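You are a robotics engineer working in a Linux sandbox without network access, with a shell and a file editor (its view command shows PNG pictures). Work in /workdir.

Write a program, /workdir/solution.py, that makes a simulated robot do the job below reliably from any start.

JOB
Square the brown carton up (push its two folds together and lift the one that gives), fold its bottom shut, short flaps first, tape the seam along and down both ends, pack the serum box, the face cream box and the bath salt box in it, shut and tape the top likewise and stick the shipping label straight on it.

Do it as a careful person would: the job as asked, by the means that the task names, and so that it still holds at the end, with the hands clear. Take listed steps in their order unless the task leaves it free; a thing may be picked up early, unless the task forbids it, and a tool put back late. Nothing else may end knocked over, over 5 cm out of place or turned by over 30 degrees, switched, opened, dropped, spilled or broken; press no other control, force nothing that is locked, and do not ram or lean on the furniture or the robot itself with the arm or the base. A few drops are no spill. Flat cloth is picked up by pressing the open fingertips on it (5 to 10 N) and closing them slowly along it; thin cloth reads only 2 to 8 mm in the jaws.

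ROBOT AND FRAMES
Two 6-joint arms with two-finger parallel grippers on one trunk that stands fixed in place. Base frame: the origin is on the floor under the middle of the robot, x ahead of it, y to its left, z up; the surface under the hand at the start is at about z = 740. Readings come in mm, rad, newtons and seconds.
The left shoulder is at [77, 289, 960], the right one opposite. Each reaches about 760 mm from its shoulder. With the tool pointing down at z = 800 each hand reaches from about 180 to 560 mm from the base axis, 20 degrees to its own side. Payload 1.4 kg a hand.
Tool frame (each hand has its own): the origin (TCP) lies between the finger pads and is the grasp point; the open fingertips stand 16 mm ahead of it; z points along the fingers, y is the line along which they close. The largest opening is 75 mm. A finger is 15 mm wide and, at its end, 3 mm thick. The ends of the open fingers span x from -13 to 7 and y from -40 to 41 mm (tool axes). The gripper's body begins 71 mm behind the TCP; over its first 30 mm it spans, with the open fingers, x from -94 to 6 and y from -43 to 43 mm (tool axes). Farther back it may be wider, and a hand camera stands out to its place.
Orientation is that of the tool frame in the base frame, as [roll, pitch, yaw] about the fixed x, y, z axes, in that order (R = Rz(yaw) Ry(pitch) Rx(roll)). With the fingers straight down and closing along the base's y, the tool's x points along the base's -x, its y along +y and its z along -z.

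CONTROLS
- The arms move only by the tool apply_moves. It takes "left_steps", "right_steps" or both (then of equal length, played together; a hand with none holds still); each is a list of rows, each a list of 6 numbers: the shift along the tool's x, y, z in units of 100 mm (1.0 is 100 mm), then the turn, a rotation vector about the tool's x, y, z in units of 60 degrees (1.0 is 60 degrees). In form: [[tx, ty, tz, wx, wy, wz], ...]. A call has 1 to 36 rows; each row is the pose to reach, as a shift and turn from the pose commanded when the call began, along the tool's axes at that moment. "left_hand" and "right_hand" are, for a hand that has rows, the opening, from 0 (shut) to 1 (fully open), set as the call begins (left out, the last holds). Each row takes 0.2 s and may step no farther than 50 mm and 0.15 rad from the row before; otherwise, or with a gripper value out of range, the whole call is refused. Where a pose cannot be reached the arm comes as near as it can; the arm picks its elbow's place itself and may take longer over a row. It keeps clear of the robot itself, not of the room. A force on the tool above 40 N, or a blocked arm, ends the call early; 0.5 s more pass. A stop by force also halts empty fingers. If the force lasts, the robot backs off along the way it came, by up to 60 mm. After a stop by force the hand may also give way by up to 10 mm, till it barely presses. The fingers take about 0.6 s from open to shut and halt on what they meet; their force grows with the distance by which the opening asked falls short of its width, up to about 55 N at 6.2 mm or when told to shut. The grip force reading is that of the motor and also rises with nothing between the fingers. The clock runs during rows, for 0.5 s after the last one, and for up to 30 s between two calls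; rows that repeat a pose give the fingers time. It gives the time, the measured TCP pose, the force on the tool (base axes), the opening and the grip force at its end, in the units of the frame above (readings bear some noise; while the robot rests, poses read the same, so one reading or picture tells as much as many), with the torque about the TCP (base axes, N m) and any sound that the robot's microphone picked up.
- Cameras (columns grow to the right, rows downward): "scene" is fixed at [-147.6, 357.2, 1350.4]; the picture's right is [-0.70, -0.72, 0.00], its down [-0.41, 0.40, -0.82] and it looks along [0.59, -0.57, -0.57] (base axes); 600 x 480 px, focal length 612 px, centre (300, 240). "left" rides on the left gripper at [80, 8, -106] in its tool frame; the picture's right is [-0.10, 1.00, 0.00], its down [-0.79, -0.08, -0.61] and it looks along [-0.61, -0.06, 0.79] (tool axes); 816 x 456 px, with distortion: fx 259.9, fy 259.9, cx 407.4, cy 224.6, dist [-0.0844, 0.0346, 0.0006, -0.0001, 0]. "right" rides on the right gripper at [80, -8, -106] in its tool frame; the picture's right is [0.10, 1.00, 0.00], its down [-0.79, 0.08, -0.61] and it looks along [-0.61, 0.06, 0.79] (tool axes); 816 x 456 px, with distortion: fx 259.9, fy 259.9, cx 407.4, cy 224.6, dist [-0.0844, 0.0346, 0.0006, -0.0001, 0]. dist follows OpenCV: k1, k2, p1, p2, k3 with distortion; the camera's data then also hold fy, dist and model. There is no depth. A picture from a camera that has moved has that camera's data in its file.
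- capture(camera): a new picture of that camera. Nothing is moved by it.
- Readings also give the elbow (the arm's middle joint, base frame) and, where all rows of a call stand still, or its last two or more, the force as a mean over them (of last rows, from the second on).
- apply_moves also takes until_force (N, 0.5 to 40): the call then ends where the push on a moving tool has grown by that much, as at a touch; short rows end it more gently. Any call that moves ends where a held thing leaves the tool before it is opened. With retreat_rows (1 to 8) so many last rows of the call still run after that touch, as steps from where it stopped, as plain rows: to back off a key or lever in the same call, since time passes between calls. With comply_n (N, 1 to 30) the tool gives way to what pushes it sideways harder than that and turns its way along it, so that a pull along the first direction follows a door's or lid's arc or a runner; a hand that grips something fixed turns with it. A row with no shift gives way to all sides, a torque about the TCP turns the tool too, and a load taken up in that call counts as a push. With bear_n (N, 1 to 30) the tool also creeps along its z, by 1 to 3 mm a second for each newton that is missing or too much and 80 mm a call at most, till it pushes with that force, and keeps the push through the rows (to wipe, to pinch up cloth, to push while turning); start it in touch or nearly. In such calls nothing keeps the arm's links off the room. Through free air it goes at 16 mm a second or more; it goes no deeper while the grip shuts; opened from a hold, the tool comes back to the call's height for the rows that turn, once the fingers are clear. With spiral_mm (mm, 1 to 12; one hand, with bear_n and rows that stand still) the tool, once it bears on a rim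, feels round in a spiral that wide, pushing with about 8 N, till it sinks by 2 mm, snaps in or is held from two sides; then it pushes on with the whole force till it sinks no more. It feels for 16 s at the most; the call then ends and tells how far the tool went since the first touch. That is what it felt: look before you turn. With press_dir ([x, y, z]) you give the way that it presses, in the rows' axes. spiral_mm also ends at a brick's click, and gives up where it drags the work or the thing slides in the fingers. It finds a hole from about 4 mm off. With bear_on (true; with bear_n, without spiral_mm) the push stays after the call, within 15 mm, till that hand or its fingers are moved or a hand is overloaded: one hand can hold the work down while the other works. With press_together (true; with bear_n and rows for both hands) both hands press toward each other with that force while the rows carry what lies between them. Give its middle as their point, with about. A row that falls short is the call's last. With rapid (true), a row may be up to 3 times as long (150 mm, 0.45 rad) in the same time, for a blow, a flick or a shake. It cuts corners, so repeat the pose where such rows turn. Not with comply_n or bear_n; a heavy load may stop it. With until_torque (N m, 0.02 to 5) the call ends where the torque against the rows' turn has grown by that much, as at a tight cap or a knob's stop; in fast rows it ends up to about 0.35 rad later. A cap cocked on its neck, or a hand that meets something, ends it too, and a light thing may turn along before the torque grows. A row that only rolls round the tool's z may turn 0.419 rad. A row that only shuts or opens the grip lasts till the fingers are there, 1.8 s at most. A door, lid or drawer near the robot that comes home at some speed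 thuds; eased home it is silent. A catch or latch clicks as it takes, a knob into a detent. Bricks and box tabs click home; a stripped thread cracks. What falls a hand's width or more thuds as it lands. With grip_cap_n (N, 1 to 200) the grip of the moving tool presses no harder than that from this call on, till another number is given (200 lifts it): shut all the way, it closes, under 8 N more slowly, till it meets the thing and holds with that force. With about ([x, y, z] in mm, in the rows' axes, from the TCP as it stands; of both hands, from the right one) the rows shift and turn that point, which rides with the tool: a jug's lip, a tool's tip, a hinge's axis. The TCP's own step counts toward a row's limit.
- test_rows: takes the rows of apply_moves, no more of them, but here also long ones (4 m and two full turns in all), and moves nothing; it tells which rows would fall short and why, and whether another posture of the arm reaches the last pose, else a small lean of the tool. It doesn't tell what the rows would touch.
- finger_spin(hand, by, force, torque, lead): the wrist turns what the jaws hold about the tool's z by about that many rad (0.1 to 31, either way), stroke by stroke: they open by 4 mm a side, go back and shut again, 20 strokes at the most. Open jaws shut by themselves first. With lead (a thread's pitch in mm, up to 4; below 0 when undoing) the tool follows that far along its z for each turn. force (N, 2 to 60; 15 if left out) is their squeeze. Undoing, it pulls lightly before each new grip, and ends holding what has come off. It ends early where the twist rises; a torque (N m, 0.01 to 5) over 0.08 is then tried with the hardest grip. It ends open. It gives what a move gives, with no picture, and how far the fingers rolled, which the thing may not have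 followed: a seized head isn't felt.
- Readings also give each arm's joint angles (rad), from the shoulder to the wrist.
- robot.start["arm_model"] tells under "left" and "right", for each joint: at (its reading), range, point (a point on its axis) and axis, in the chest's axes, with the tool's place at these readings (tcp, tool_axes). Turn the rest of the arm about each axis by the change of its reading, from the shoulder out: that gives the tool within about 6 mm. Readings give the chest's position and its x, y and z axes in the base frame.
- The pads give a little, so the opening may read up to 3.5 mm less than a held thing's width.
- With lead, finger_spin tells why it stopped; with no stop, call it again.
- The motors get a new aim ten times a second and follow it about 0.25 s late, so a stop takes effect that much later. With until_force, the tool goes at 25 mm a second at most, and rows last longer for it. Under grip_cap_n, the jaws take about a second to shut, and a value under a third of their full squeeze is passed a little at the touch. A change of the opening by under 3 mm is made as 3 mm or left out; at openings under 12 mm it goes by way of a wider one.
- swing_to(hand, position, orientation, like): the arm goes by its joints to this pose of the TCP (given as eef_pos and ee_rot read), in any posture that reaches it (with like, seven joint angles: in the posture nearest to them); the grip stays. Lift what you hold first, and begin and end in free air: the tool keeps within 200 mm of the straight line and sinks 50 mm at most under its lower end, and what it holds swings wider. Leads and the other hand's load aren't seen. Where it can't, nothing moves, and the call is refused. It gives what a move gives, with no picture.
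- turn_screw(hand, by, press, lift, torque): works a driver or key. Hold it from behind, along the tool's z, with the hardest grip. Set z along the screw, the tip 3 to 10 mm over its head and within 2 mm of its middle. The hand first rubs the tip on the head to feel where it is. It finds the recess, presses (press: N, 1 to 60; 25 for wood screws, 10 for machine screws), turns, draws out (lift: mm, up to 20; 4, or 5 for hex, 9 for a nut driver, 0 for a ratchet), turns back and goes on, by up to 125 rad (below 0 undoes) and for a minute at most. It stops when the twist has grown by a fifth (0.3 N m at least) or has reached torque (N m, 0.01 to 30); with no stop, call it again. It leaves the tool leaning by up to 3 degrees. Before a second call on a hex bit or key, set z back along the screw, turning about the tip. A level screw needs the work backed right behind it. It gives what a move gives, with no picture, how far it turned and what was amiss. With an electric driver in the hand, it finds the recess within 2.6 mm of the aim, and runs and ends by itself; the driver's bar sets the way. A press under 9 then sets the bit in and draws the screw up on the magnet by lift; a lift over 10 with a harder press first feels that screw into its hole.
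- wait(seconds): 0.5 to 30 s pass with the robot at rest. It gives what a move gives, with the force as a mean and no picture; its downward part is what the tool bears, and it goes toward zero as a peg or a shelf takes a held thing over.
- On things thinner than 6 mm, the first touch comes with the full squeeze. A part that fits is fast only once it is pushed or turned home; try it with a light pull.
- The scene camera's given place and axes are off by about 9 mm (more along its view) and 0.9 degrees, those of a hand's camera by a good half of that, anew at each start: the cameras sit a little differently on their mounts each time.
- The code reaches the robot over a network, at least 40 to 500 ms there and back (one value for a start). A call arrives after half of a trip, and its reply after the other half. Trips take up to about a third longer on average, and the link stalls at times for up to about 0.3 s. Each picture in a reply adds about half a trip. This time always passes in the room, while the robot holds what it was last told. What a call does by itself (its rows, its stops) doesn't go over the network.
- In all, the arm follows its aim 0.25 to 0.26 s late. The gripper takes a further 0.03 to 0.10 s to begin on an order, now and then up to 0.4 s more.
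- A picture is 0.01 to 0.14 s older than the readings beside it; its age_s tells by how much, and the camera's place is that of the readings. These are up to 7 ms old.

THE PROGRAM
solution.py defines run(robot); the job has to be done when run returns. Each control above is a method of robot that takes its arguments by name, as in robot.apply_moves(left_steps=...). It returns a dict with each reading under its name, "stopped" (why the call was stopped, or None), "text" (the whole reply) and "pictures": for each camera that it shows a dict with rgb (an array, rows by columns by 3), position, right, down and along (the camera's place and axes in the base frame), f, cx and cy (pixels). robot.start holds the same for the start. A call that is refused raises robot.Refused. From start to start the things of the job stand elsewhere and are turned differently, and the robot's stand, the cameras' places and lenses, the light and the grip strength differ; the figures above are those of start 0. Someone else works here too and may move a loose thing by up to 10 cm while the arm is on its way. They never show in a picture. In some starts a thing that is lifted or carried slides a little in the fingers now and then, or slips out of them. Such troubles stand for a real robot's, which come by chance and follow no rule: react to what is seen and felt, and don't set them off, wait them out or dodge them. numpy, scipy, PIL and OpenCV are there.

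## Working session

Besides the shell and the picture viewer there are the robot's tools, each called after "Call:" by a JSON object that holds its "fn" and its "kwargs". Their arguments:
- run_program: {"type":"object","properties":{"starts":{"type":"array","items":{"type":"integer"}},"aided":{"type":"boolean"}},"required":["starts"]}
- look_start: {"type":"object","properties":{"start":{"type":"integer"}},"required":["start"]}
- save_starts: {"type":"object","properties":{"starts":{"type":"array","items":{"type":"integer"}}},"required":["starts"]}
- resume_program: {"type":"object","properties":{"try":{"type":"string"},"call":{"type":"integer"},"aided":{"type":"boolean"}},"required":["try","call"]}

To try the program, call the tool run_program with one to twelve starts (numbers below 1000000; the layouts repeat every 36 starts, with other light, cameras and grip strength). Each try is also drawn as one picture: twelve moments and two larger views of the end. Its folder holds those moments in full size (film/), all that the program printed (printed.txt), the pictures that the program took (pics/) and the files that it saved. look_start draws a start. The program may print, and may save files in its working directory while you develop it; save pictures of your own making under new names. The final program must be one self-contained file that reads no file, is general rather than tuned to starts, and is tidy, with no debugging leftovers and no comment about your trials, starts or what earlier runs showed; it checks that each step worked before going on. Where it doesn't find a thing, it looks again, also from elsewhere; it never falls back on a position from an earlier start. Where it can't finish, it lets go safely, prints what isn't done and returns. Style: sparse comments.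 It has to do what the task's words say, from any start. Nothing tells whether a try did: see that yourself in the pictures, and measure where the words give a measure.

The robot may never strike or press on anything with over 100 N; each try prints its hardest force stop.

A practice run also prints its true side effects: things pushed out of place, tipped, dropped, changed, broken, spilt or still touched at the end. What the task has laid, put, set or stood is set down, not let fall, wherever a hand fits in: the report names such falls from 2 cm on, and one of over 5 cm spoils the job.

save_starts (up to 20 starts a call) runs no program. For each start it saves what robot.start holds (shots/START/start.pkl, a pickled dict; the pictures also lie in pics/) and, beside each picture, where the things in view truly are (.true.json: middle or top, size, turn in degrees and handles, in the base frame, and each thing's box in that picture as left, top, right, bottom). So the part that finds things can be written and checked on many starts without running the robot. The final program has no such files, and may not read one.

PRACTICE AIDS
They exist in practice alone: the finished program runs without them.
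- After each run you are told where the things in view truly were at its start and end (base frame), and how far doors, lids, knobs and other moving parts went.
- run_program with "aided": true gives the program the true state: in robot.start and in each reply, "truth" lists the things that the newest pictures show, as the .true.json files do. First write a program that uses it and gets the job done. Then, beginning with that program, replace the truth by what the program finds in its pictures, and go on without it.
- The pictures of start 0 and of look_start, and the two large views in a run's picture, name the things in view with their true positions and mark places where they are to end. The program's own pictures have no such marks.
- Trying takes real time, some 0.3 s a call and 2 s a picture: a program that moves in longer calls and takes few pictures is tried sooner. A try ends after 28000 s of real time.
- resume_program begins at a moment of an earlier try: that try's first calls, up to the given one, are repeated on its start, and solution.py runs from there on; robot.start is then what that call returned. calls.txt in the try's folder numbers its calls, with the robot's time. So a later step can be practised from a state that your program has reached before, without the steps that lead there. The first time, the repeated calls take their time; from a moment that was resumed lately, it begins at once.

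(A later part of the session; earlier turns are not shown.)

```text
truly, at the start (base frame, mm): brown carton middle [407.0, -317.0, 742.0], turned -90.0 degrees; serum box middle [255.0, -20.0, 759.0], turned -150.0 degrees; brown carton inside top [362.0, -317.0, 818.0], turned -90.0 degrees; face cream box middle [351.0, 81.0, 760.0], turned -93.0 degrees; bath salt box middle [383.0, -69.0, 756.0], turned -45.0 degrees; shipping label middle [523.0, -61.0, 815.0], turned -92.0 degrees; brown carton front bottom flap middle [318.0, -317.0, 742.0], turned to 0.0 degrees (shut 90.0, open 0.0); brown carton back bottom flap middle [319.0, -467.0, 751.0], turned to 0.0 degrees (shut 90.0, open 0.0); brown carton left bottom flap middle [322.0, -282.0, 748.0], turned to 0.0 degrees (shut 90.0, open 0.0); brown carton right bottom flap middle [323.0, -502.0, 744.0], turned to -0.0 degrees (shut 90.0, open 0.0); brown carton back wall middle [407.0, -467.0, 751.0], turned to 178.0 degrees (shut 90.0, open 0.0); brown carton left wall middle [407.0, -282.0, 748.0], turned to 2.0 degrees (shut 90.0, open 0.0); brown carton right wall middle [408.0, -502.0, 744.0], turned to 2.0 degrees (shut 90.0, open 0.0); brown carton front top flap middle [496.0, -317.0, 742.0], turned to 0.0 degrees (shut 90.0, open 0.0); brown carton back top flap middle [496.0, -467.0, 751.0], turned to 0.0 degrees (shut 90.0, open 0.0); brown carton left top flap middle [492.0, -282.0, 748.0], turned to 0.0 degrees (shut 90.0, open 0.0)
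truly, at the end (base frame, mm): brown carton middle [265.0, -123.0, 866.0], turned -35.0 degrees; serum box middle [208.0, 34.0, 759.0], turned -126.0 degrees; brown carton inside top [309.0, -60.0, 911.0], turned -35.0 degrees; face cream box middle [351.0, 81.0, 760.0], turned -93.0 degrees; bath salt box middle [396.0, 25.0, 756.0], turned -125.0 degrees; shipping label middle [523.0, -61.0, 815.0], turned -92.0 degrees; brown carton right bottom flap middle [372.0, -102.0, 913.0], turned to 90.0 degrees (shut 90.0, open 0.0); brown carton right wall middle [403.0, -125.0, 866.0], turned to 88.0 degrees (shut 90.0, open 0.0); brown carton front bottom flap middle [287.0, -91.0, 917.0], turned to 90.3 degrees (shut 90.0, open 0.0); brown carton front top flap middle [265.0, -123.0, 778.0], turned to 0.3 degrees (shut 90.0, open 0.0); brown carton right top flap middle [403.0, -125.0, 782.0], turned to -0.0 degrees (shut 90.0, open 0.0); red tape gun middle [366.0, -629.0, 769.0], turned -30.0 degrees; brown carton back bottom flap middle [335.0, -31.0, 917.0], turned to 90.3 degrees (shut 90.0, open 0.0); brown carton left bottom flap middle [250.0, -20.0, 913.0], turned to 90.0 degrees (shut 90.0, open 0.0); face oil bottle middle [600.0, 455.0, 777.0], turned -90.0 degrees; brown carton back wall middle [357.0, 1.0, 866.0], turned to 92.0 degrees (shut 90.0, open 0.0)
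truly, parts that move: brown carton front bottom flap turns from 90 (shut) to 0 (open) degrees: 0 at the start, -12.3 to 90.3 on the way, 90.3 at the end; brown carton back bottom flap turns from 90 (shut) to 0 (open) degrees: 0 at the start, -34.2 to 90.3 on the way, 90.3 at the end; brown carton left bottom flap turns from 90 (shut) to 0 (open) degrees: 0 at the start, 0 to 161.2 on the way, 90 at the end; brown carton right bottom flap turns from 90 (shut) to 0 (open) degrees: -0 at the start, -0 to 163 on the way, 90 at the end; brown carton back wall turns from 90 (shut) to 0 (open) degrees: 178 at the start, 45 to 178 on the way, 92 at the end; brown carton left wall turns from 90 (shut) to 0 (open) degrees: 2 at the start, 2 to 135 on the way, 88 at the end; brown carton right wall turns from 90 (shut) to 0 (open) degrees: 2 at the start, 2 to 135 on the way, 88 at the end; brown carton front top flap turns from 90 (shut) to 0 (open) degrees: 0 at the start, -1 to 4.4 on the way, 0.3 at the end
calls 329 t 708.0 truth used | 0 | RETRY the hand cannot get there | RETRY the hand cannot get there | RETRY a pose is out of reach | taping its bottom failed: it did not work in several tries | not done: taping its bottom, turning it upright, packing the boxes, fo

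start 46: the program ran to its end; ended at 320 s after 144 calls; force stops 0; side effects: none; picture: runs/099_start46/film.png
truly, at the start (base frame, mm): brown carton middle [453.0, -197.0, 742.0], turned -98.0 degrees; serum box middle [345.0, 73.0, 759.0], turned -90.0 degrees; brown carton inside top [408.0, -191.0, 818.0], turned -98.0 degrees; face cream box middle [453.0, 184.0, 760.0], turned -115.0 degrees; bath salt box middle [443.0, 27.0, 756.0], turned -52.0 degrees; shipping label middle [611.0, 118.0, 815.0], turned -79.0 degrees; brown carton left bottom flap middle [374.0, -150.0, 748.0], turned to 0.0 degrees (shut 90.0, open 0.0); brown carton front bottom flap middle [365.0, -184.0, 742.0], turned to 0.0 degrees (shut 90.0, open 0.0); brown carton back bottom flap middle [343.0, -333.0, 751.0], turned to 0.0 degrees (shut 90.0, open 0.0); brown carton left wall middle [458.0, -163.0, 748.0], turned to 2.0 degrees (shut 90.0, open 0.0); brown carton back wall middle [431.0, -346.0, 751.0], turned to 178.0 degrees (shut 90.0, open 0.0); brown carton left top flap middle [542.0, -175.0, 748.0], turned to 0.0 degrees (shut 90.0, open 0.0); brown carton front top flap middle [540.0, -210.0, 742.0], turned to 0.0 degrees (shut 90.0, open 0.0); brown carton back top flap middle [519.0, -359.0, 751.0], turned to 0.0 degrees (shut 90.0, open 0.0)
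truly, at the end (base frame, mm): brown carton middle [439.0, -260.0, 854.0], turned -5.0 degrees; serum box middle [345.0, 73.0, 759.0], turned -90.0 degrees; brown carton inside top [520.0, -223.0, 850.0], turned -5.0 degrees; face cream box middle [453.0, 184.0, 760.0], turned -115.0 degrees; bath salt box middle [487.0, 70.0, 756.0], turned -92.0 degrees; shipping label middle [611.0, 118.0, 815.0], turned -79.0 degrees; brown carton front top flap middle [451.0, -344.0, 853.0], turned to 31.6 degrees (shut 90.0, open 0.0); brown carton right top flap middle [512.0, -352.0, 965.0], turned to -0.3 degrees (shut 90.0, open 0.0); brown carton right wall middle [521.0, -267.0, 965.0], turned to 87.4 degrees (shut 90.0, open 0.0); brown carton right bottom flap middle [525.0, -223.0, 927.0], turned to 94.0 degrees (shut 90.0, open 0.0); brown carton front bottom flap middle [445.0, -171.0, 854.0], turned to -4.7 degrees (shut 90.0, open 0.0); brown carton left top flap middle [503.0, -351.0, 743.0], turned to 1.2 degrees (shut 90.0, open 0.0); brown carton back top flap middle [584.0, -363.0, 853.0], turned to -0.3 degrees (shut 90.0, open 0.0); brown carton left wall middle [511.0, -266.0, 742.0], turned to 87.4 degrees (shut 90.0, open 0.0); brown carton back wall middle [592.0, -274.0, 853.0], turned to 92.6 degrees (shut 90.0, open 0.0); red tape gun middle [475.0, -564.0, 769.0], turned 8.0 degrees
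truly, parts that move: brown carton left bottom flap turns from 90 (shut) to 0 (open) degrees: 0 at the start, 0 to 84.3 on the way, 43.9 at the end; brown carton front bottom flap turns from 90 (shut) to 0 (open) degrees: 0 at the start, -19 to 0.6 on the way, -4.7 at the end; brown carton back bottom flap turns from 90 (shut) to 0 (open) degrees: 0 at the start, -19.7 to 7.7 on the way, -12 at the end; brown carton left wall turns from 90 (shut) to 0 (open) degrees: 2 at the start, 2 to 135 on the way, 87.4 at the end; brown carton back wall turns from 90 (shut) to 0 (open) degrees: 178 at the start, 45 to 178 on the way, 92.6 at the end; brown carton left top flap turns from 90 (shut) to 0 (open) degrees: 0 at the start, 0 to 3.5 on the way, 1.2 at the end; brown carton front top flap turns from 90 (shut) to 0 (open) degrees: 0 at the start, -0.3 to 56 on the way, 31.6 at the end; brown carton back top flap turns from 90 (shut) to 0 (open) degrees: 0 at the start, -8.5 to 0.6 on the way, -0.3 at the end
calls 144 t 319.9 truth used | 0 | folding its bottom shut failed: the carton is not to be seen | MOVED the gun has moved | MOVED the gun has moved | not done: folding its bottom shut, taping its bottom, turning it uprig

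start 71: the program ran to its end; ended at 911 s after 370 calls; force stops 0; side effects: none; picture: runs/099_start71/film.png
truly, at the start (base frame, mm): brown carton middle [443.0, -223.0, 742.0], turned -82.0 degrees; serum box middle [348.0, 77.0, 759.0], turned -55.0 degrees; brown carton inside top [399.0, -230.0, 818.0], turned -82.0 degrees; face cream box middle [470.0, 135.0, 760.0], turned -90.0 degrees; bath salt box middle [495.0, -33.0, 756.0], turned -95.0 degrees; shipping label middle [599.0, 60.0, 815.0], turned -90.0 degrees; brown carton left bottom flap middle [354.0, -201.0, 748.0], turned to 0.0 degrees (shut 90.0, open 0.0); brown carton front bottom flap middle [355.0, -236.0, 742.0], turned to 0.0 degrees (shut 90.0, open 0.0); brown carton left wall middle [438.0, -189.0, 748.0], turned to 2.0 degrees (shut 90.0, open 0.0); brown carton back bottom flap middle [377.0, -384.0, 751.0], turned to 0.0 degrees (shut 90.0, open 0.0); brown carton back wall middle [465.0, -372.0, 751.0], turned to 178.0 degrees (shut 90.0, open 0.0); brown carton left top flap middle [522.0, -177.0, 748.0], turned to 0.0 degrees (shut 90.0, open 0.0); brown carton front top flap middle [531.0, -211.0, 742.0], turned to 0.0 degrees (shut 90.0, open 0.0); brown carton back top flap middle [553.0, -359.0, 751.0], turned to 0.0 degrees (shut 90.0, open 0.0)
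truly, at the end (base frame, mm): brown carton middle [535.0, -169.0, 792.0], turned -44.0 degrees; shipping label middle [516.0, -197.0, 845.0], turned -135.0 degrees; brown carton back top flap middle [459.0, -256.0, 843.0], turned to 90.3 degrees (shut 90.0, open 0.0); brown carton back wall middle [432.0, -284.0, 792.0], turned to 92.6 degrees (shut 90.0, open 0.0); brown carton left top flap middle [432.0, -174.0, 838.0], turned to 92.1 degrees (shut 90.0, open 0.0); brown carton right top flap middle [535.0, -279.0, 838.0], turned to 92.2 degrees (shut 90.0, open 0.0); brown carton front top flap middle [508.0, -196.0, 843.0], turned to 90.4 degrees (shut 90.0, open 0.0); brown carton left wall middle [403.0, -148.0, 792.0], turned to 87.4 degrees (shut 90.0, open 0.0); brown carton right wall middle [563.0, -304.0, 792.0], turned to 87.4 degrees (shut 90.0, open 0.0); red tape gun middle [482.0, -618.0, 769.0], turned -1.0 degrees
truly, parts that move: brown carton left bottom flap turns from 90 (shut) to 0 (open) degrees: 0 at the start, 0 to 162.5 on the way, 89.7 at the end; brown carton front bottom flap turns from 90 (shut) to 0 (open) degrees: 0 at the start, -11.6 to 90.4 on the way, 90 at the end; brown carton left wall turns from 90 (shut) to 0 (open) degrees: 2 at the start, 2 to 135 on the way, 87.4 at the end; brown carton back bottom flap turns from 90 (shut) to 0 (open) degrees: 0 at the start, -28.7 to 90.4 on the way, 90 at the end; brown carton back wall turns from 90 (shut) to 0 (open) degrees: 178 at the start, 45 to 178 on the way, 92.6 at the end; brown carton left top flap turns from 90 (shut) to 0 (open) degrees: 0 at the start, -13.9 to 162.5 on the way, 92.1 at the end; brown carton front top flap turns from 90 (shut) to 0 (open) degrees: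 0 at the start, -22.7 to 90.4 on the way, 90.4 at the end; brown carton back top flap turns from 90 (shut) to 0 (open) degrees: 0 at the start, -12.5 to 90.4 on the way, 90.3 at the end
calls 370 t 910.9 truth used | 0 | done

start 76: the program ran to its end; ended at 488 s after 234 calls; force stops 0; side effects: none; picture: runs/099_start76/film.png
truly, at the start (base frame, mm): brown carton middle [407.0, -317.0, 742.0], turned -90.0 degrees; serum box middle [255.0, -20.0, 759.0], turned -150.0 degrees; brown carton inside top [362.0, -317.0, 818.0], turned -90.0 degrees; face cream box middle [351.0, 81.0, 760.0], turned -93.0 degrees; bath salt box middle [383.0, -69.0, 756.0], turned -45.0 degrees; shipping label middle [523.0, -61.0, 815.0], turned -92.0 degrees; brown carton left bottom flap middle [322.0, -282.0, 748.0], turned to 0.0 degrees (shut 90.0, open 0.0); brown carton front bottom flap middle [318.0, -317.0, 742.0], turned to 0.0 degrees (shut 90.0, open 0.0); brown carton left wall middle [407.0, -282.0, 748.0], turned to 2.0 degrees (shut 90.0, open 0.0); brown carton back bottom flap middle [319.0, -467.0, 751.0], turned to 0.0 degrees (shut 90.0, open 0.0); brown carton left top flap middle [492.0, -282.0, 748.0], turned to 0.0 degrees (shut 90.0, open 0.0); brown carton back wall middle [407.0, -467.0, 751.0], turned to 178.0 degrees (shut 90.0, open 0.0); brown carton front top flap middle [496.0, -317.0, 742.0], turned to 0.0 degrees (shut 90.0, open 0.0); brown carton right bottom flap middle [323.0, -502.0, 744.0], turned to -0.0 degrees (shut 90.0, open 0.0); brown carton right wall middle [408.0, -502.0, 744.0], turned to 2.0 degrees (shut 90.0, open 0.0); brown carton back top flap middle [496.0, -467.0, 751.0], turned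 to 0.0 degrees (shut 90.0, open 0.0)
truly, at the end (base frame, mm): brown carton middle [410.0, -303.0, 866.0], turned -44.0 degrees; serum box middle [255.0, -20.0, 759.0], turned -150.0 degrees; face cream box middle [351.0, 81.0, 760.0], turned -93.0 degrees; bath salt box middle [381.0, -32.0, 756.0], turned -89.0 degrees; shipping label middle [523.0, -61.0, 815.0], turned -92.0 degrees; brown carton front bottom flap middle [429.0, -284.0, 944.0], turned to 45.5 degrees (shut 90.0, open 0.0); brown carton left bottom flap middle [412.0, -200.0, 914.0], turned to 89.2 degrees (shut 90.0, open 0.0); brown carton right bottom flap middle [520.0, -301.0, 914.0], turned to 88.6 degrees (shut 90.0, open 0.0); brown carton front top flap middle [410.0, -303.0, 778.0], turned to 0.4 degrees (shut 90.0, open 0.0); brown carton left wall middle [386.0, -172.0, 866.0], turned to 87.5 degrees (shut 90.0, open 0.0); brown carton back bottom flap middle [503.0, -218.0, 943.0], turned to 46.7 degrees (shut 90.0, open 0.0); brown carton right wall middle [546.0, -329.0, 866.0], turned to 87.5 degrees (shut 90.0, open 0.0); brown carton left top flap middle [387.0, -173.0, 782.0], turned to 1.3 degrees (shut 90.0, open 0.0); brown carton back wall middle [522.0, -198.0, 866.0], turned to 92.5 degrees (shut 90.0, open 0.0); brown carton right top flap middle [546.0, -329.0, 782.0], turned to 0.0 degrees (shut 90.0, open 0.0); brown carton back top flap middle [522.0, -198.0, 778.0], turned to 1.0 degrees (shut 90.0, open 0.0)
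truly, parts that move: brown carton left bottom flap turns from 90 (shut) to 0 (open) degrees: 0 at the start, 0 to 162.1 on the way, 89.2 at the end; brown carton front bottom flap turns from 90 (shut) to 0 (open) degrees: 0 at the start, -11.9 to 83.2 on the way, 45.5 at the end; brown carton left wall turns from 90 (shut) to 0 (open) degrees: 2 at the start, 2 to 135 on the way, 87.5 at the end; brown carton back bottom flap turns from 90 (shut) to 0 (open) degrees: 0 at the start, -27.5 to 82.2 on the way, 46.7 at the end; brown carton left top flap turns from 90 (shut) to 0 (open) degrees: 0 at the start, 0 to 1.3 on the way, 1.3 at the end; brown carton back wall turns from 90 (shut) to 0 (open) degrees: 178 at the start, 45 to 178 on the way, 92.5 at the end; brown carton front top flap turns from 90 (shut) to 0 (open) degrees: 0 at the start, 0 to 2.3 on the way, 0.4 at the end; brown carton right bottom flap turns from 90 (shut) to 0 (open) degrees: -0 at the start, -0 to 160.1 on the way, 88.6 at the end
calls 234 t 488.1 truth used | 0 | RETRY the hand cannot get there | RETRY the hand cannot get there | RETRY the hand cannot get there | taping its bottom failed: it did not work in several tries | not done: taping its bottom, turning it upright, packing the boxes, fo

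start 87: the program ran to its end; ended at 918 s after 387 calls; force stops 0; side effects: none; picture: runs/099_start87/film.png
truly, at the start (base frame, mm): brown carton middle [573.0, -269.0, 742.0], turned -117.0 degrees; serum box middle [420.0, 46.0, 759.0], turned 167.0 degrees; brown carton inside top [534.0, -249.0, 818.0], turned -117.0 degrees; face cream box middle [557.0, 139.0, 760.0], turned -95.0 degrees; bath salt box middle [538.0, -18.0, 756.0], turned -118.0 degrees; shipping label middle [670.0, -7.0, 815.0], turned -94.0 degrees; brown carton back bottom flap middle [426.0, -362.0, 751.0], turned to 0.0 degrees (shut 90.0, open 0.0); brown carton right bottom flap middle [413.0, -395.0, 744.0], turned to -0.0 degrees (shut 90.0, open 0.0); brown carton front bottom flap middle [494.0, -229.0, 742.0], turned to 0.0 degrees (shut 90.0, open 0.0); brown carton left bottom flap middle [514.0, -199.0, 748.0], turned to 0.0 degrees (shut 90.0, open 0.0); brown carton back wall middle [505.0, -403.0, 751.0], turned to 178.0 degrees (shut 90.0, open 0.0); brown carton left wall middle [589.0, -238.0, 748.0], turned to 2.0 degrees (shut 90.0, open 0.0); brown carton back top flap middle [584.0, -443.0, 751.0], turned to 0.0 degrees (shut 90.0, open 0.0)
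truly, at the end (base frame, mm): brown carton middle [532.0, -178.0, 792.0], turned -46.0 degrees; shipping label middle [508.0, -206.0, 845.0], turned -136.0 degrees; brown carton back top flap middle [453.0, -262.0, 843.0], turned to 90.2 degrees (shut 90.0, open 0.0); brown carton back wall middle [426.0, -289.0, 792.0], turned to 92.1 degrees (shut 90.0, open 0.0); brown carton left top flap middle [429.0, -180.0, 839.0], turned to 90.0 degrees (shut 90.0, open 0.0); brown carton right top flap middle [530.0, -287.0, 839.0], turned to 90.0 degrees (shut 90.0, open 0.0); brown carton front top flap middle [505.0, -204.0, 843.0], turned to 90.3 degrees (shut 90.0, open 0.0); brown carton left wall middle [401.0, -153.0, 792.0], turned to 87.9 degrees (shut 90.0, open 0.0); brown carton right wall middle [557.0, -313.0, 792.0], turned to 87.9 degrees (shut 90.0, open 0.0); red tape gun middle [569.0, -617.0, 769.0], turned -11.0 degrees
truly, parts that move: brown carton back bottom flap turns from 90 (shut) to 0 (open) degrees: 0 at the start, -28.5 to 90.5 on the way, 90 at the end; brown carton right bottom flap turns from 90 (shut) to 0 (open) degrees: -0 at the start, -0 to 161 on the way, 89.7 at the end; brown carton front bottom flap turns from 90 (shut) to 0 (open) degrees: 0 at the start, -14.5 to 90.5 on the way, 90 at the end; brown carton left bottom flap turns from 90 (shut) to 0 (open) degrees: 0 at the start, 0 to 161.5 on the way, 89.7 at the end; brown carton back wall turns from 90 (shut) to 0 (open) degrees: 178 at the start, 45 to 178 on the way, 92.1 at the end; brown carton left wall turns from 90 (shut) to 0 (open) degrees: 2 at the start, 2 to 135 on the way, 87.9 at the end; brown carton back top flap turns from 90 (shut) to 0 (open) degrees: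 0 at the start, -14 to 90.3 on the way, 90.2 at the end; brown carton front top flap turns from 90 (shut) to 0 (open) degrees: 0 at the start, -19.5 to 90.3 on the way, 90.3 at the end
calls 387 t 917.8 truth used | 0 | done

start 101: the program ran to its end; ended at 815 s after 384 calls; force stops 0; side effects: none; picture: runs/099_start101/film.png
truly, at the start (base frame, mm): brown carton middle [424.0, -235.0, 742.0], turned -103.0 degrees; serum box middle [252.0, 80.0, 759.0], turned -102.0 degrees; brown carton inside top [381.0, -225.0, 818.0], turned -103.0 degrees; face cream box middle [345.0, 141.0, 760.0], turned -85.0 degrees; bath salt box middle [397.0, 18.0, 756.0], turned -70.0 degrees; shipping label middle [500.0, 3.0, 815.0], turned -75.0 degrees; brown carton left bottom flap middle [350.0, -181.0, 748.0], turned to 0.0 degrees (shut 90.0, open 0.0); brown carton front bottom flap middle [338.0, -215.0, 742.0], turned to 0.0 degrees (shut 90.0, open 0.0); brown carton left wall middle [432.0, -200.0, 748.0], turned to 2.0 degrees (shut 90.0, open 0.0); brown carton back bottom flap middle [304.0, -361.0, 751.0], turned to 0.0 degrees (shut 90.0, open 0.0); brown carton right bottom flap middle [300.0, -396.0, 744.0], turned to -0.0 degrees (shut 90.0, open 0.0); brown carton back wall middle [390.0, -381.0, 751.0], turned to 178.0 degrees (shut 90.0, open 0.0); brown carton left top flap middle [515.0, -220.0, 748.0], turned to 0.0 degrees (shut 90.0, open 0.0); face oil bottle middle [600.0, 505.0, 777.0], turned -90.0 degrees; brown carton right wall middle [382.0, -415.0, 744.0], turned to 2.0 degrees (shut 90.0, open 0.0); brown carton front top flap middle [511.0, -255.0, 742.0], turned to 0.0 degrees (shut 90.0, open 0.0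)
truly, at the end (base frame, mm): brown carton middle [524.0, -176.0, 792.0], turned -51.0 degrees; shipping label middle [497.0, -203.0, 845.0], turned -142.0 degrees; brown carton back top flap middle [436.0, -251.0, 843.0], turned to 90.2 degrees (shut 90.0, open 0.0); brown carton back wall middle [406.0, -275.0, 792.0], turned to 91.3 degrees (shut 90.0, open 0.0); brown carton right top flap middle [511.0, -284.0, 839.0], turned to 90.0 degrees (shut 90.0, open 0.0); brown carton left top flap middle [419.0, -168.0, 839.0], turned to 90.0 degrees (shut 90.0, open 0.0); brown carton front top flap middle [494.0, -200.0, 843.0], turned to 90.3 degrees (shut 90.0, open 0.0); brown carton right wall middle [535.0, -313.0, 792.0], turned to 88.7 degrees (shut 90.0, open 0.0); red tape gun middle [370.0, -594.0, 769.0], turned 4.0 degrees; brown carton left wall middle [394.0, -139.0, 792.0], turned to 88.7 degrees (shut 90.0, open 0.0); face oil bottle middle [600.0, 505.0, 777.0], turned -90.0 degrees; pink pyjama shorts middle [621.0, 284.0, 781.0], its own corners (two of the hem, then the upper outer ends) [[577.0, 299.0, 745.0], [585.0, 188.0, 746.0], [698.0, 184.0, 745.0], [720.0, 313.0, 747.0]], the middle of its top edge [649.0, 218.0, 745.0], 17% lying open; washing basket middle [625.0, 264.0, 780.0], turned -90.0 degrees; wrapped face soap middle [595.0, 590.0, 759.0], turned -90.0 degrees
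truly, parts that move: brown carton left bottom flap turns from 90 (shut) to 0 (open) degrees: 0 at the start, 0 to 158.7 on the way, 89.7 at the end; brown carton front bottom flap turns from 90 (shut) to 0 (open) degrees: 0 at the start, -11.3 to 90.2 on the way, 90 at the end; brown carton left wall turns from 90 (shut) to 0 (open) degrees: 2 at the start, 2 to 135 on the way, 88.7 at the end; brown carton back bottom flap turns from 90 (shut) to 0 (open) degrees: 0 at the start, -23.2 to 90.5 on the way, 90 at the end; brown carton right bottom flap turns from 90 (shut) to 0 (open) degrees: -0 at the start, -0 to 159.5 on the way, 89.7 at the end; brown carton back wall turns from 90 (shut) to 0 (open) degrees: 178 at the start, 45 to 178 on the way, 91.3 at the end; brown carton left top flap turns from 90 (shut) to 0 (open) degrees: 0 at the start, -13.5 to 161.4 on the way, 90 at the end; brown carton right wall turns from 90 (shut) to 0 (open) degrees: 2 at the start, 2 to 135 on the way, 88.7 at the end
calls 384 t 814.7 truth used | 0 | MOVED the bath salt box had to be slid | done

start 44: the program ran to its end; ended at 910 s after 397 calls; force stops 0; side effects: none; picture: runs/099_start44/film.png
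truly, at the start (base frame, mm): serum box middle [376.0, 185.0, 759.0], turned 93.0 degrees; brown carton inside top [479.0, -79.0, 818.0], turned -115.0 degrees; face cream box middle [472.0, 286.0, 760.0], turned -77.0 degrees; bath salt box middle [501.0, 121.0, 756.0], turned 26.0 degrees; shipping label middle [617.0, 182.0, 815.0], turned -105.0 degrees; brown carton back bottom flap middle [375.0, -196.0, 751.0], turned to 0.0 degrees (shut 90.0, open 0.0); brown carton front bottom flap middle [439.0, -60.0, 742.0], turned to 0.0 degrees (shut 90.0, open 0.0); brown carton left bottom flap middle [458.0, -30.0, 748.0], turned to 0.0 degrees (shut 90.0, open 0.0); brown carton right bottom flap middle [363.0, -229.0, 744.0], turned to -0.0 degrees (shut 90.0, open 0.0); brown carton back wall middle [455.0, -234.0, 751.0], turned to 178.0 degrees (shut 90.0, open 0.0); brown carton left wall middle [535.0, -67.0, 748.0], turned to 2.0 degrees (shut 90.0, open 0.0); brown carton right wall middle [440.0, -266.0, 744.0], turned to 2.0 degrees (shut 90.0, open 0.0); brown carton back top flap middle [535.0, -272.0, 751.0], turned to 0.0 degrees (shut 90.0, open 0.0); brown carton front top flap middle [600.0, -137.0, 742.0], turned to 0.0 degrees (shut 90.0, open 0.0); brown carton left top flap middle [611.0, -103.0, 748.0], turned to 0.0 degrees (shut 90.0, open 0.0); brown carton right top flap middle [517.0, -302.0, 744.0], turned to -0.0 degrees (shut 90.0, open 0.0)
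truly, at the end (base frame, mm): brown carton middle [542.0, -152.0, 792.0], turned -48.0 degrees; shipping label middle [508.0, -182.0, 845.0], turned -137.0 degrees; brown carton back top flap middle [462.0, -235.0, 843.0], turned to 90.3 degrees (shut 90.0, open 0.0); brown carton back wall middle [433.0, -260.0, 792.0], turned to 92.5 degrees (shut 90.0, open 0.0); brown carton left top flap middle [439.0, -151.0, 839.0], turned to 90.0 degrees (shut 90.0, open 0.0); brown carton right top flap middle [537.0, -262.0, 838.0], turned to 91.1 degrees (shut 90.0, open 0.0); brown carton front top flap middle [514.0, -178.0, 843.0], turned to 90.0 degrees (shut 90.0, open 0.0); brown carton left wall middle [412.0, -124.0, 792.0], turned to 87.5 degrees (shut 90.0, open 0.0); brown carton right wall middle [563.0, -289.0, 792.0], turned to 87.5 degrees (shut 90.0, open 0.0); red tape gun middle [541.0, -509.0, 769.0], turned 19.0 degrees
truly, parts that move: brown carton back bottom flap turns from 90 (shut) to 0 (open) degrees: 0 at the start, -16.1 to 90.2 on the way, 90 at the end; brown carton front bottom flap turns from 90 (shut) to 0 (open) degrees: 0 at the start, -12.6 to 90.4 on the way, 90 at the end; brown carton left bottom flap turns from 90 (shut) to 0 (open) degrees: 0 at the start, 0 to 161.8 on the way, 89.7 at the end; brown carton right bottom flap turns from 90 (shut) to 0 (open) degrees: -0 at the start, -0 to 164.2 on the way, 89.7 at the end; brown carton back wall turns from 90 (shut) to 0 (open) degrees: 178 at the start, 45 to 178 on the way, 92.5 at the end; brown carton left wall turns from 90 (shut) to 0 (open) degrees: 2 at the start, 2 to 135 on the way, 87.5 at the end; brown carton right wall turns from 90 (shut) to 0 (open) degrees: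 2 at the start, 2 to 135 on the way, 87.5 at the end; brown carton back top flap turns from 90 (shut) to 0 (open) degrees: 0 at the start, -12.8 to 90.4 on the way, 90.3 at the end
calls 397 t 910.4 truth used | 0 | done

start 48: the program ran to its end; ended at 869 s after 389 calls; force stops 0; side effects: none; picture: runs/099_start48/film.png
truly, at the start (base frame, mm): brown carton middle [546.0, -181.0, 742.0], turned -116.0 degrees; serum box middle [423.0, 122.0, 759.0], turned -105.0 degrees; brown carton inside top [506.0, -161.0, 818.0], turned -116.0 degrees; face cream box middle [492.0, 244.0, 760.0], turned -87.0 degrees; bath salt box middle [557.0, 131.0, 756.0], turned 22.0 degrees; shipping label middle [677.0, 83.0, 815.0], turned -78.0 degrees; brown carton back bottom flap middle [400.0, -276.0, 751.0], turned to 0.0 degrees (shut 90.0, open 0.0); brown carton front bottom flap middle [467.0, -142.0, 742.0], turned to 0.0 degrees (shut 90.0, open 0.0); brown carton left bottom flap middle [486.0, -112.0, 748.0], turned to 0.0 degrees (shut 90.0, open 0.0); brown carton right bottom flap middle [388.0, -309.0, 744.0], turned to -0.0 degrees (shut 90.0, open 0.0); brown carton back wall middle [479.0, -315.0, 751.0], turned to 178.0 degrees (shut 90.0, open 0.0); brown carton left wall middle [562.0, -150.0, 748.0], turned to 2.0 degrees (shut 90.0, open 0.0); brown carton back top flap middle [559.0, -355.0, 751.0], turned to 0.0 degrees (shut 90.0, open 0.0); brown carton front top flap middle [626.0, -220.0, 742.0], turned to 0.0 degrees (shut 90.0, open 0.0); brown carton left top flap middle [638.0, -187.0, 748.0], turned to 0.0 degrees (shut 90.0, open 0.0)
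truly, at the end (base frame, mm): brown carton middle [542.0, -166.0, 792.0], turned -44.0 degrees; shipping label middle [518.0, -198.0, 845.0], turned -135.0 degrees; brown carton back top flap middle [463.0, -251.0, 843.0], turned to 90.5 degrees (shut 90.0, open 0.0); brown carton back wall middle [436.0, -278.0, 792.0], turned to 91.1 degrees (shut 90.0, open 0.0); brown carton left top flap middle [437.0, -170.0, 836.0], turned to 95.0 degrees (shut 90.0, open 0.0); brown carton right top flap middle [541.0, -274.0, 835.0], turned to 95.9 degrees (shut 90.0, open 0.0); brown carton front top flap middle [515.0, -193.0, 843.0], turned to 90.5 degrees (shut 90.0, open 0.0); brown carton left wall middle [409.0, -144.0, 792.0], turned to 88.9 degrees (shut 90.0, open 0.0); brown carton right wall middle [569.0, -300.0, 792.0], turned to 88.9 degrees (shut 90.0, open 0.0); red tape gun middle [534.0, -551.0, 769.0], turned -21.0 degrees
truly, parts that move: brown carton back bottom flap turns from 90 (shut) to 0 (open) degrees: 0 at the start, -20.4 to 90.3 on the way, 90 at the end; brown carton front bottom flap turns from 90 (shut) to 0 (open) degrees: 0 at the start, -12.2 to 90.3 on the way, 90 at the end; brown carton left bottom flap turns from 90 (shut) to 0 (open) degrees: 0 at the start, 0 to 163.3 on the way, 89.7 at the end; brown carton right bottom flap turns from 90 (shut) to 0 (open) degrees: -0 at the start, -0 to 157.8 on the way, 89.8 at the end; brown carton back wall turns from 90 (shut) to 0 (open) degrees: 178 at the start, 45 to 178 on the way, 91.1 at the end; brown carton left wall turns from 90 (shut) to 0 (open) degrees: 2 at the start, 2 to 135 on the way, 88.9 at the end; brown carton back top flap turns from 90 (shut) to 0 (open) degrees: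 0 at the start, -12.1 to 90.6 on the way, 90.5 at the end; brown carton front top flap turns from 90 (shut) to 0 (open) degrees: 0 at the start, -19.9 to 90.6 on the way, 90.5 at the end
calls 389 t 868.6 truth used | 0 | MOVED the bath salt box has moved | done

start 57: the program ran to its end; ended at 813 s after 380 calls; force stops 0; side effects: none; picture: runs/099_start57/film.png
truly, at the start (base frame, mm): brown carton middle [528.0, -193.0, 742.0], turned -85.0 degrees; serum box middle [367.0, 139.0, 759.0], turned -28.0 degrees; brown carton inside top [484.0, -196.0, 818.0], turned -85.0 degrees; face cream box middle [512.0, 186.0, 760.0], turned -84.0 degrees; bath salt box middle [497.0, 49.0, 756.0], turned -63.0 degrees; shipping label middle [633.0, 83.0, 815.0], turned -77.0 degrees; brown carton left bottom flap middle [441.0, -165.0, 748.0], turned to 0.0 degrees (shut 90.0, open 0.0); brown carton front bottom flap middle [439.0, -200.0, 742.0], turned to 0.0 degrees (shut 90.0, open 0.0); brown carton left wall middle [525.0, -158.0, 748.0], turned to 2.0 degrees (shut 90.0, open 0.0); brown carton back bottom flap middle [452.0, -349.0, 751.0], turned to 0.0 degrees (shut 90.0, open 0.0); brown carton right bottom flap middle [458.0, -384.0, 744.0], turned to -0.0 degrees (shut 90.0, open 0.0); brown carton back wall middle [540.0, -342.0, 751.0], turned to 178.0 degrees (shut 90.0, open 0.0); brown carton left top flap middle [610.0, -151.0, 748.0], turned to 0.0 degrees (shut 90.0, open 0.0); brown carton front top flap middle [617.0, -186.0, 742.0], turned to 0.0 degrees (shut 90.0, open 0.0); brown carton right wall middle [543.0, -377.0, 744.0], turned to 2.0 degrees (shut 90.0, open 0.0); brown carton back top flap middle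 [629.0, -335.0, 751.0], turned to 0.0 degrees (shut 90.0, open 0.0)
truly, at the end (base frame, mm): brown carton middle [551.0, -183.0, 792.0], turned -45.0 degrees; shipping label middle [531.0, -214.0, 845.0], turned -136.0 degrees; brown carton back top flap middle [473.0, -268.0, 843.0], turned to 90.3 degrees (shut 90.0, open 0.0); brown carton back wall middle [446.0, -295.0, 792.0], turned to 92.2 degrees (shut 90.0, open 0.0); brown carton left top flap middle [448.0, -186.0, 839.0], turned to 90.0 degrees (shut 90.0, open 0.0); brown carton right top flap middle [550.0, -292.0, 839.0], turned to 90.0 degrees (shut 90.0, open 0.0); brown carton front top flap middle [524.0, -210.0, 843.0], turned to 90.3 degrees (shut 90.0, open 0.0); brown carton left wall middle [420.0, -159.0, 792.0], turned to 87.8 degrees (shut 90.0, open 0.0); brown carton right wall middle [577.0, -318.0, 792.0], turned to 87.8 degrees (shut 90.0, open 0.0); red tape gun middle [474.0, -599.0, 769.0], turned -8.0 degrees
truly, parts that move: brown carton left bottom flap turns from 90 (shut) to 0 (open) degrees: 0 at the start, -0.4 to 160 on the way, 89.7 at the end; brown carton front bottom flap turns from 90 (shut) to 0 (open) degrees: 0 at the start, -12.4 to 90.4 on the way, 90 at the end; brown carton left wall turns from 90 (shut) to 0 (open) degrees: 2 at the start, 2 to 135 on the way, 87.8 at the end; brown carton back bottom flap turns from 90 (shut) to 0 (open) degrees: 0 at the start, -21.4 to 90.5 on the way, 90 at the end; brown carton right bottom flap turns from 90 (shut) to 0 (open) degrees: -0 at the start, -0 to 162.1 on the way, 89.7 at the end; brown carton back wall turns from 90 (shut) to 0 (open) degrees: 178 at the start, 45 to 178 on the way, 92.2 at the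 end; brown carton left top flap turns from 90 (shut) to 0 (open) degrees: 0 at the start, -14.5 to 157.4 on the way, 90 at the end; brown carton front top flap turns from 90 (shut) to 0 (open) degrees: 0 at the start, -20 to 90.3 on the way, 90.3 at the end
calls 380 t 812.7 truth used | 0 | done
```

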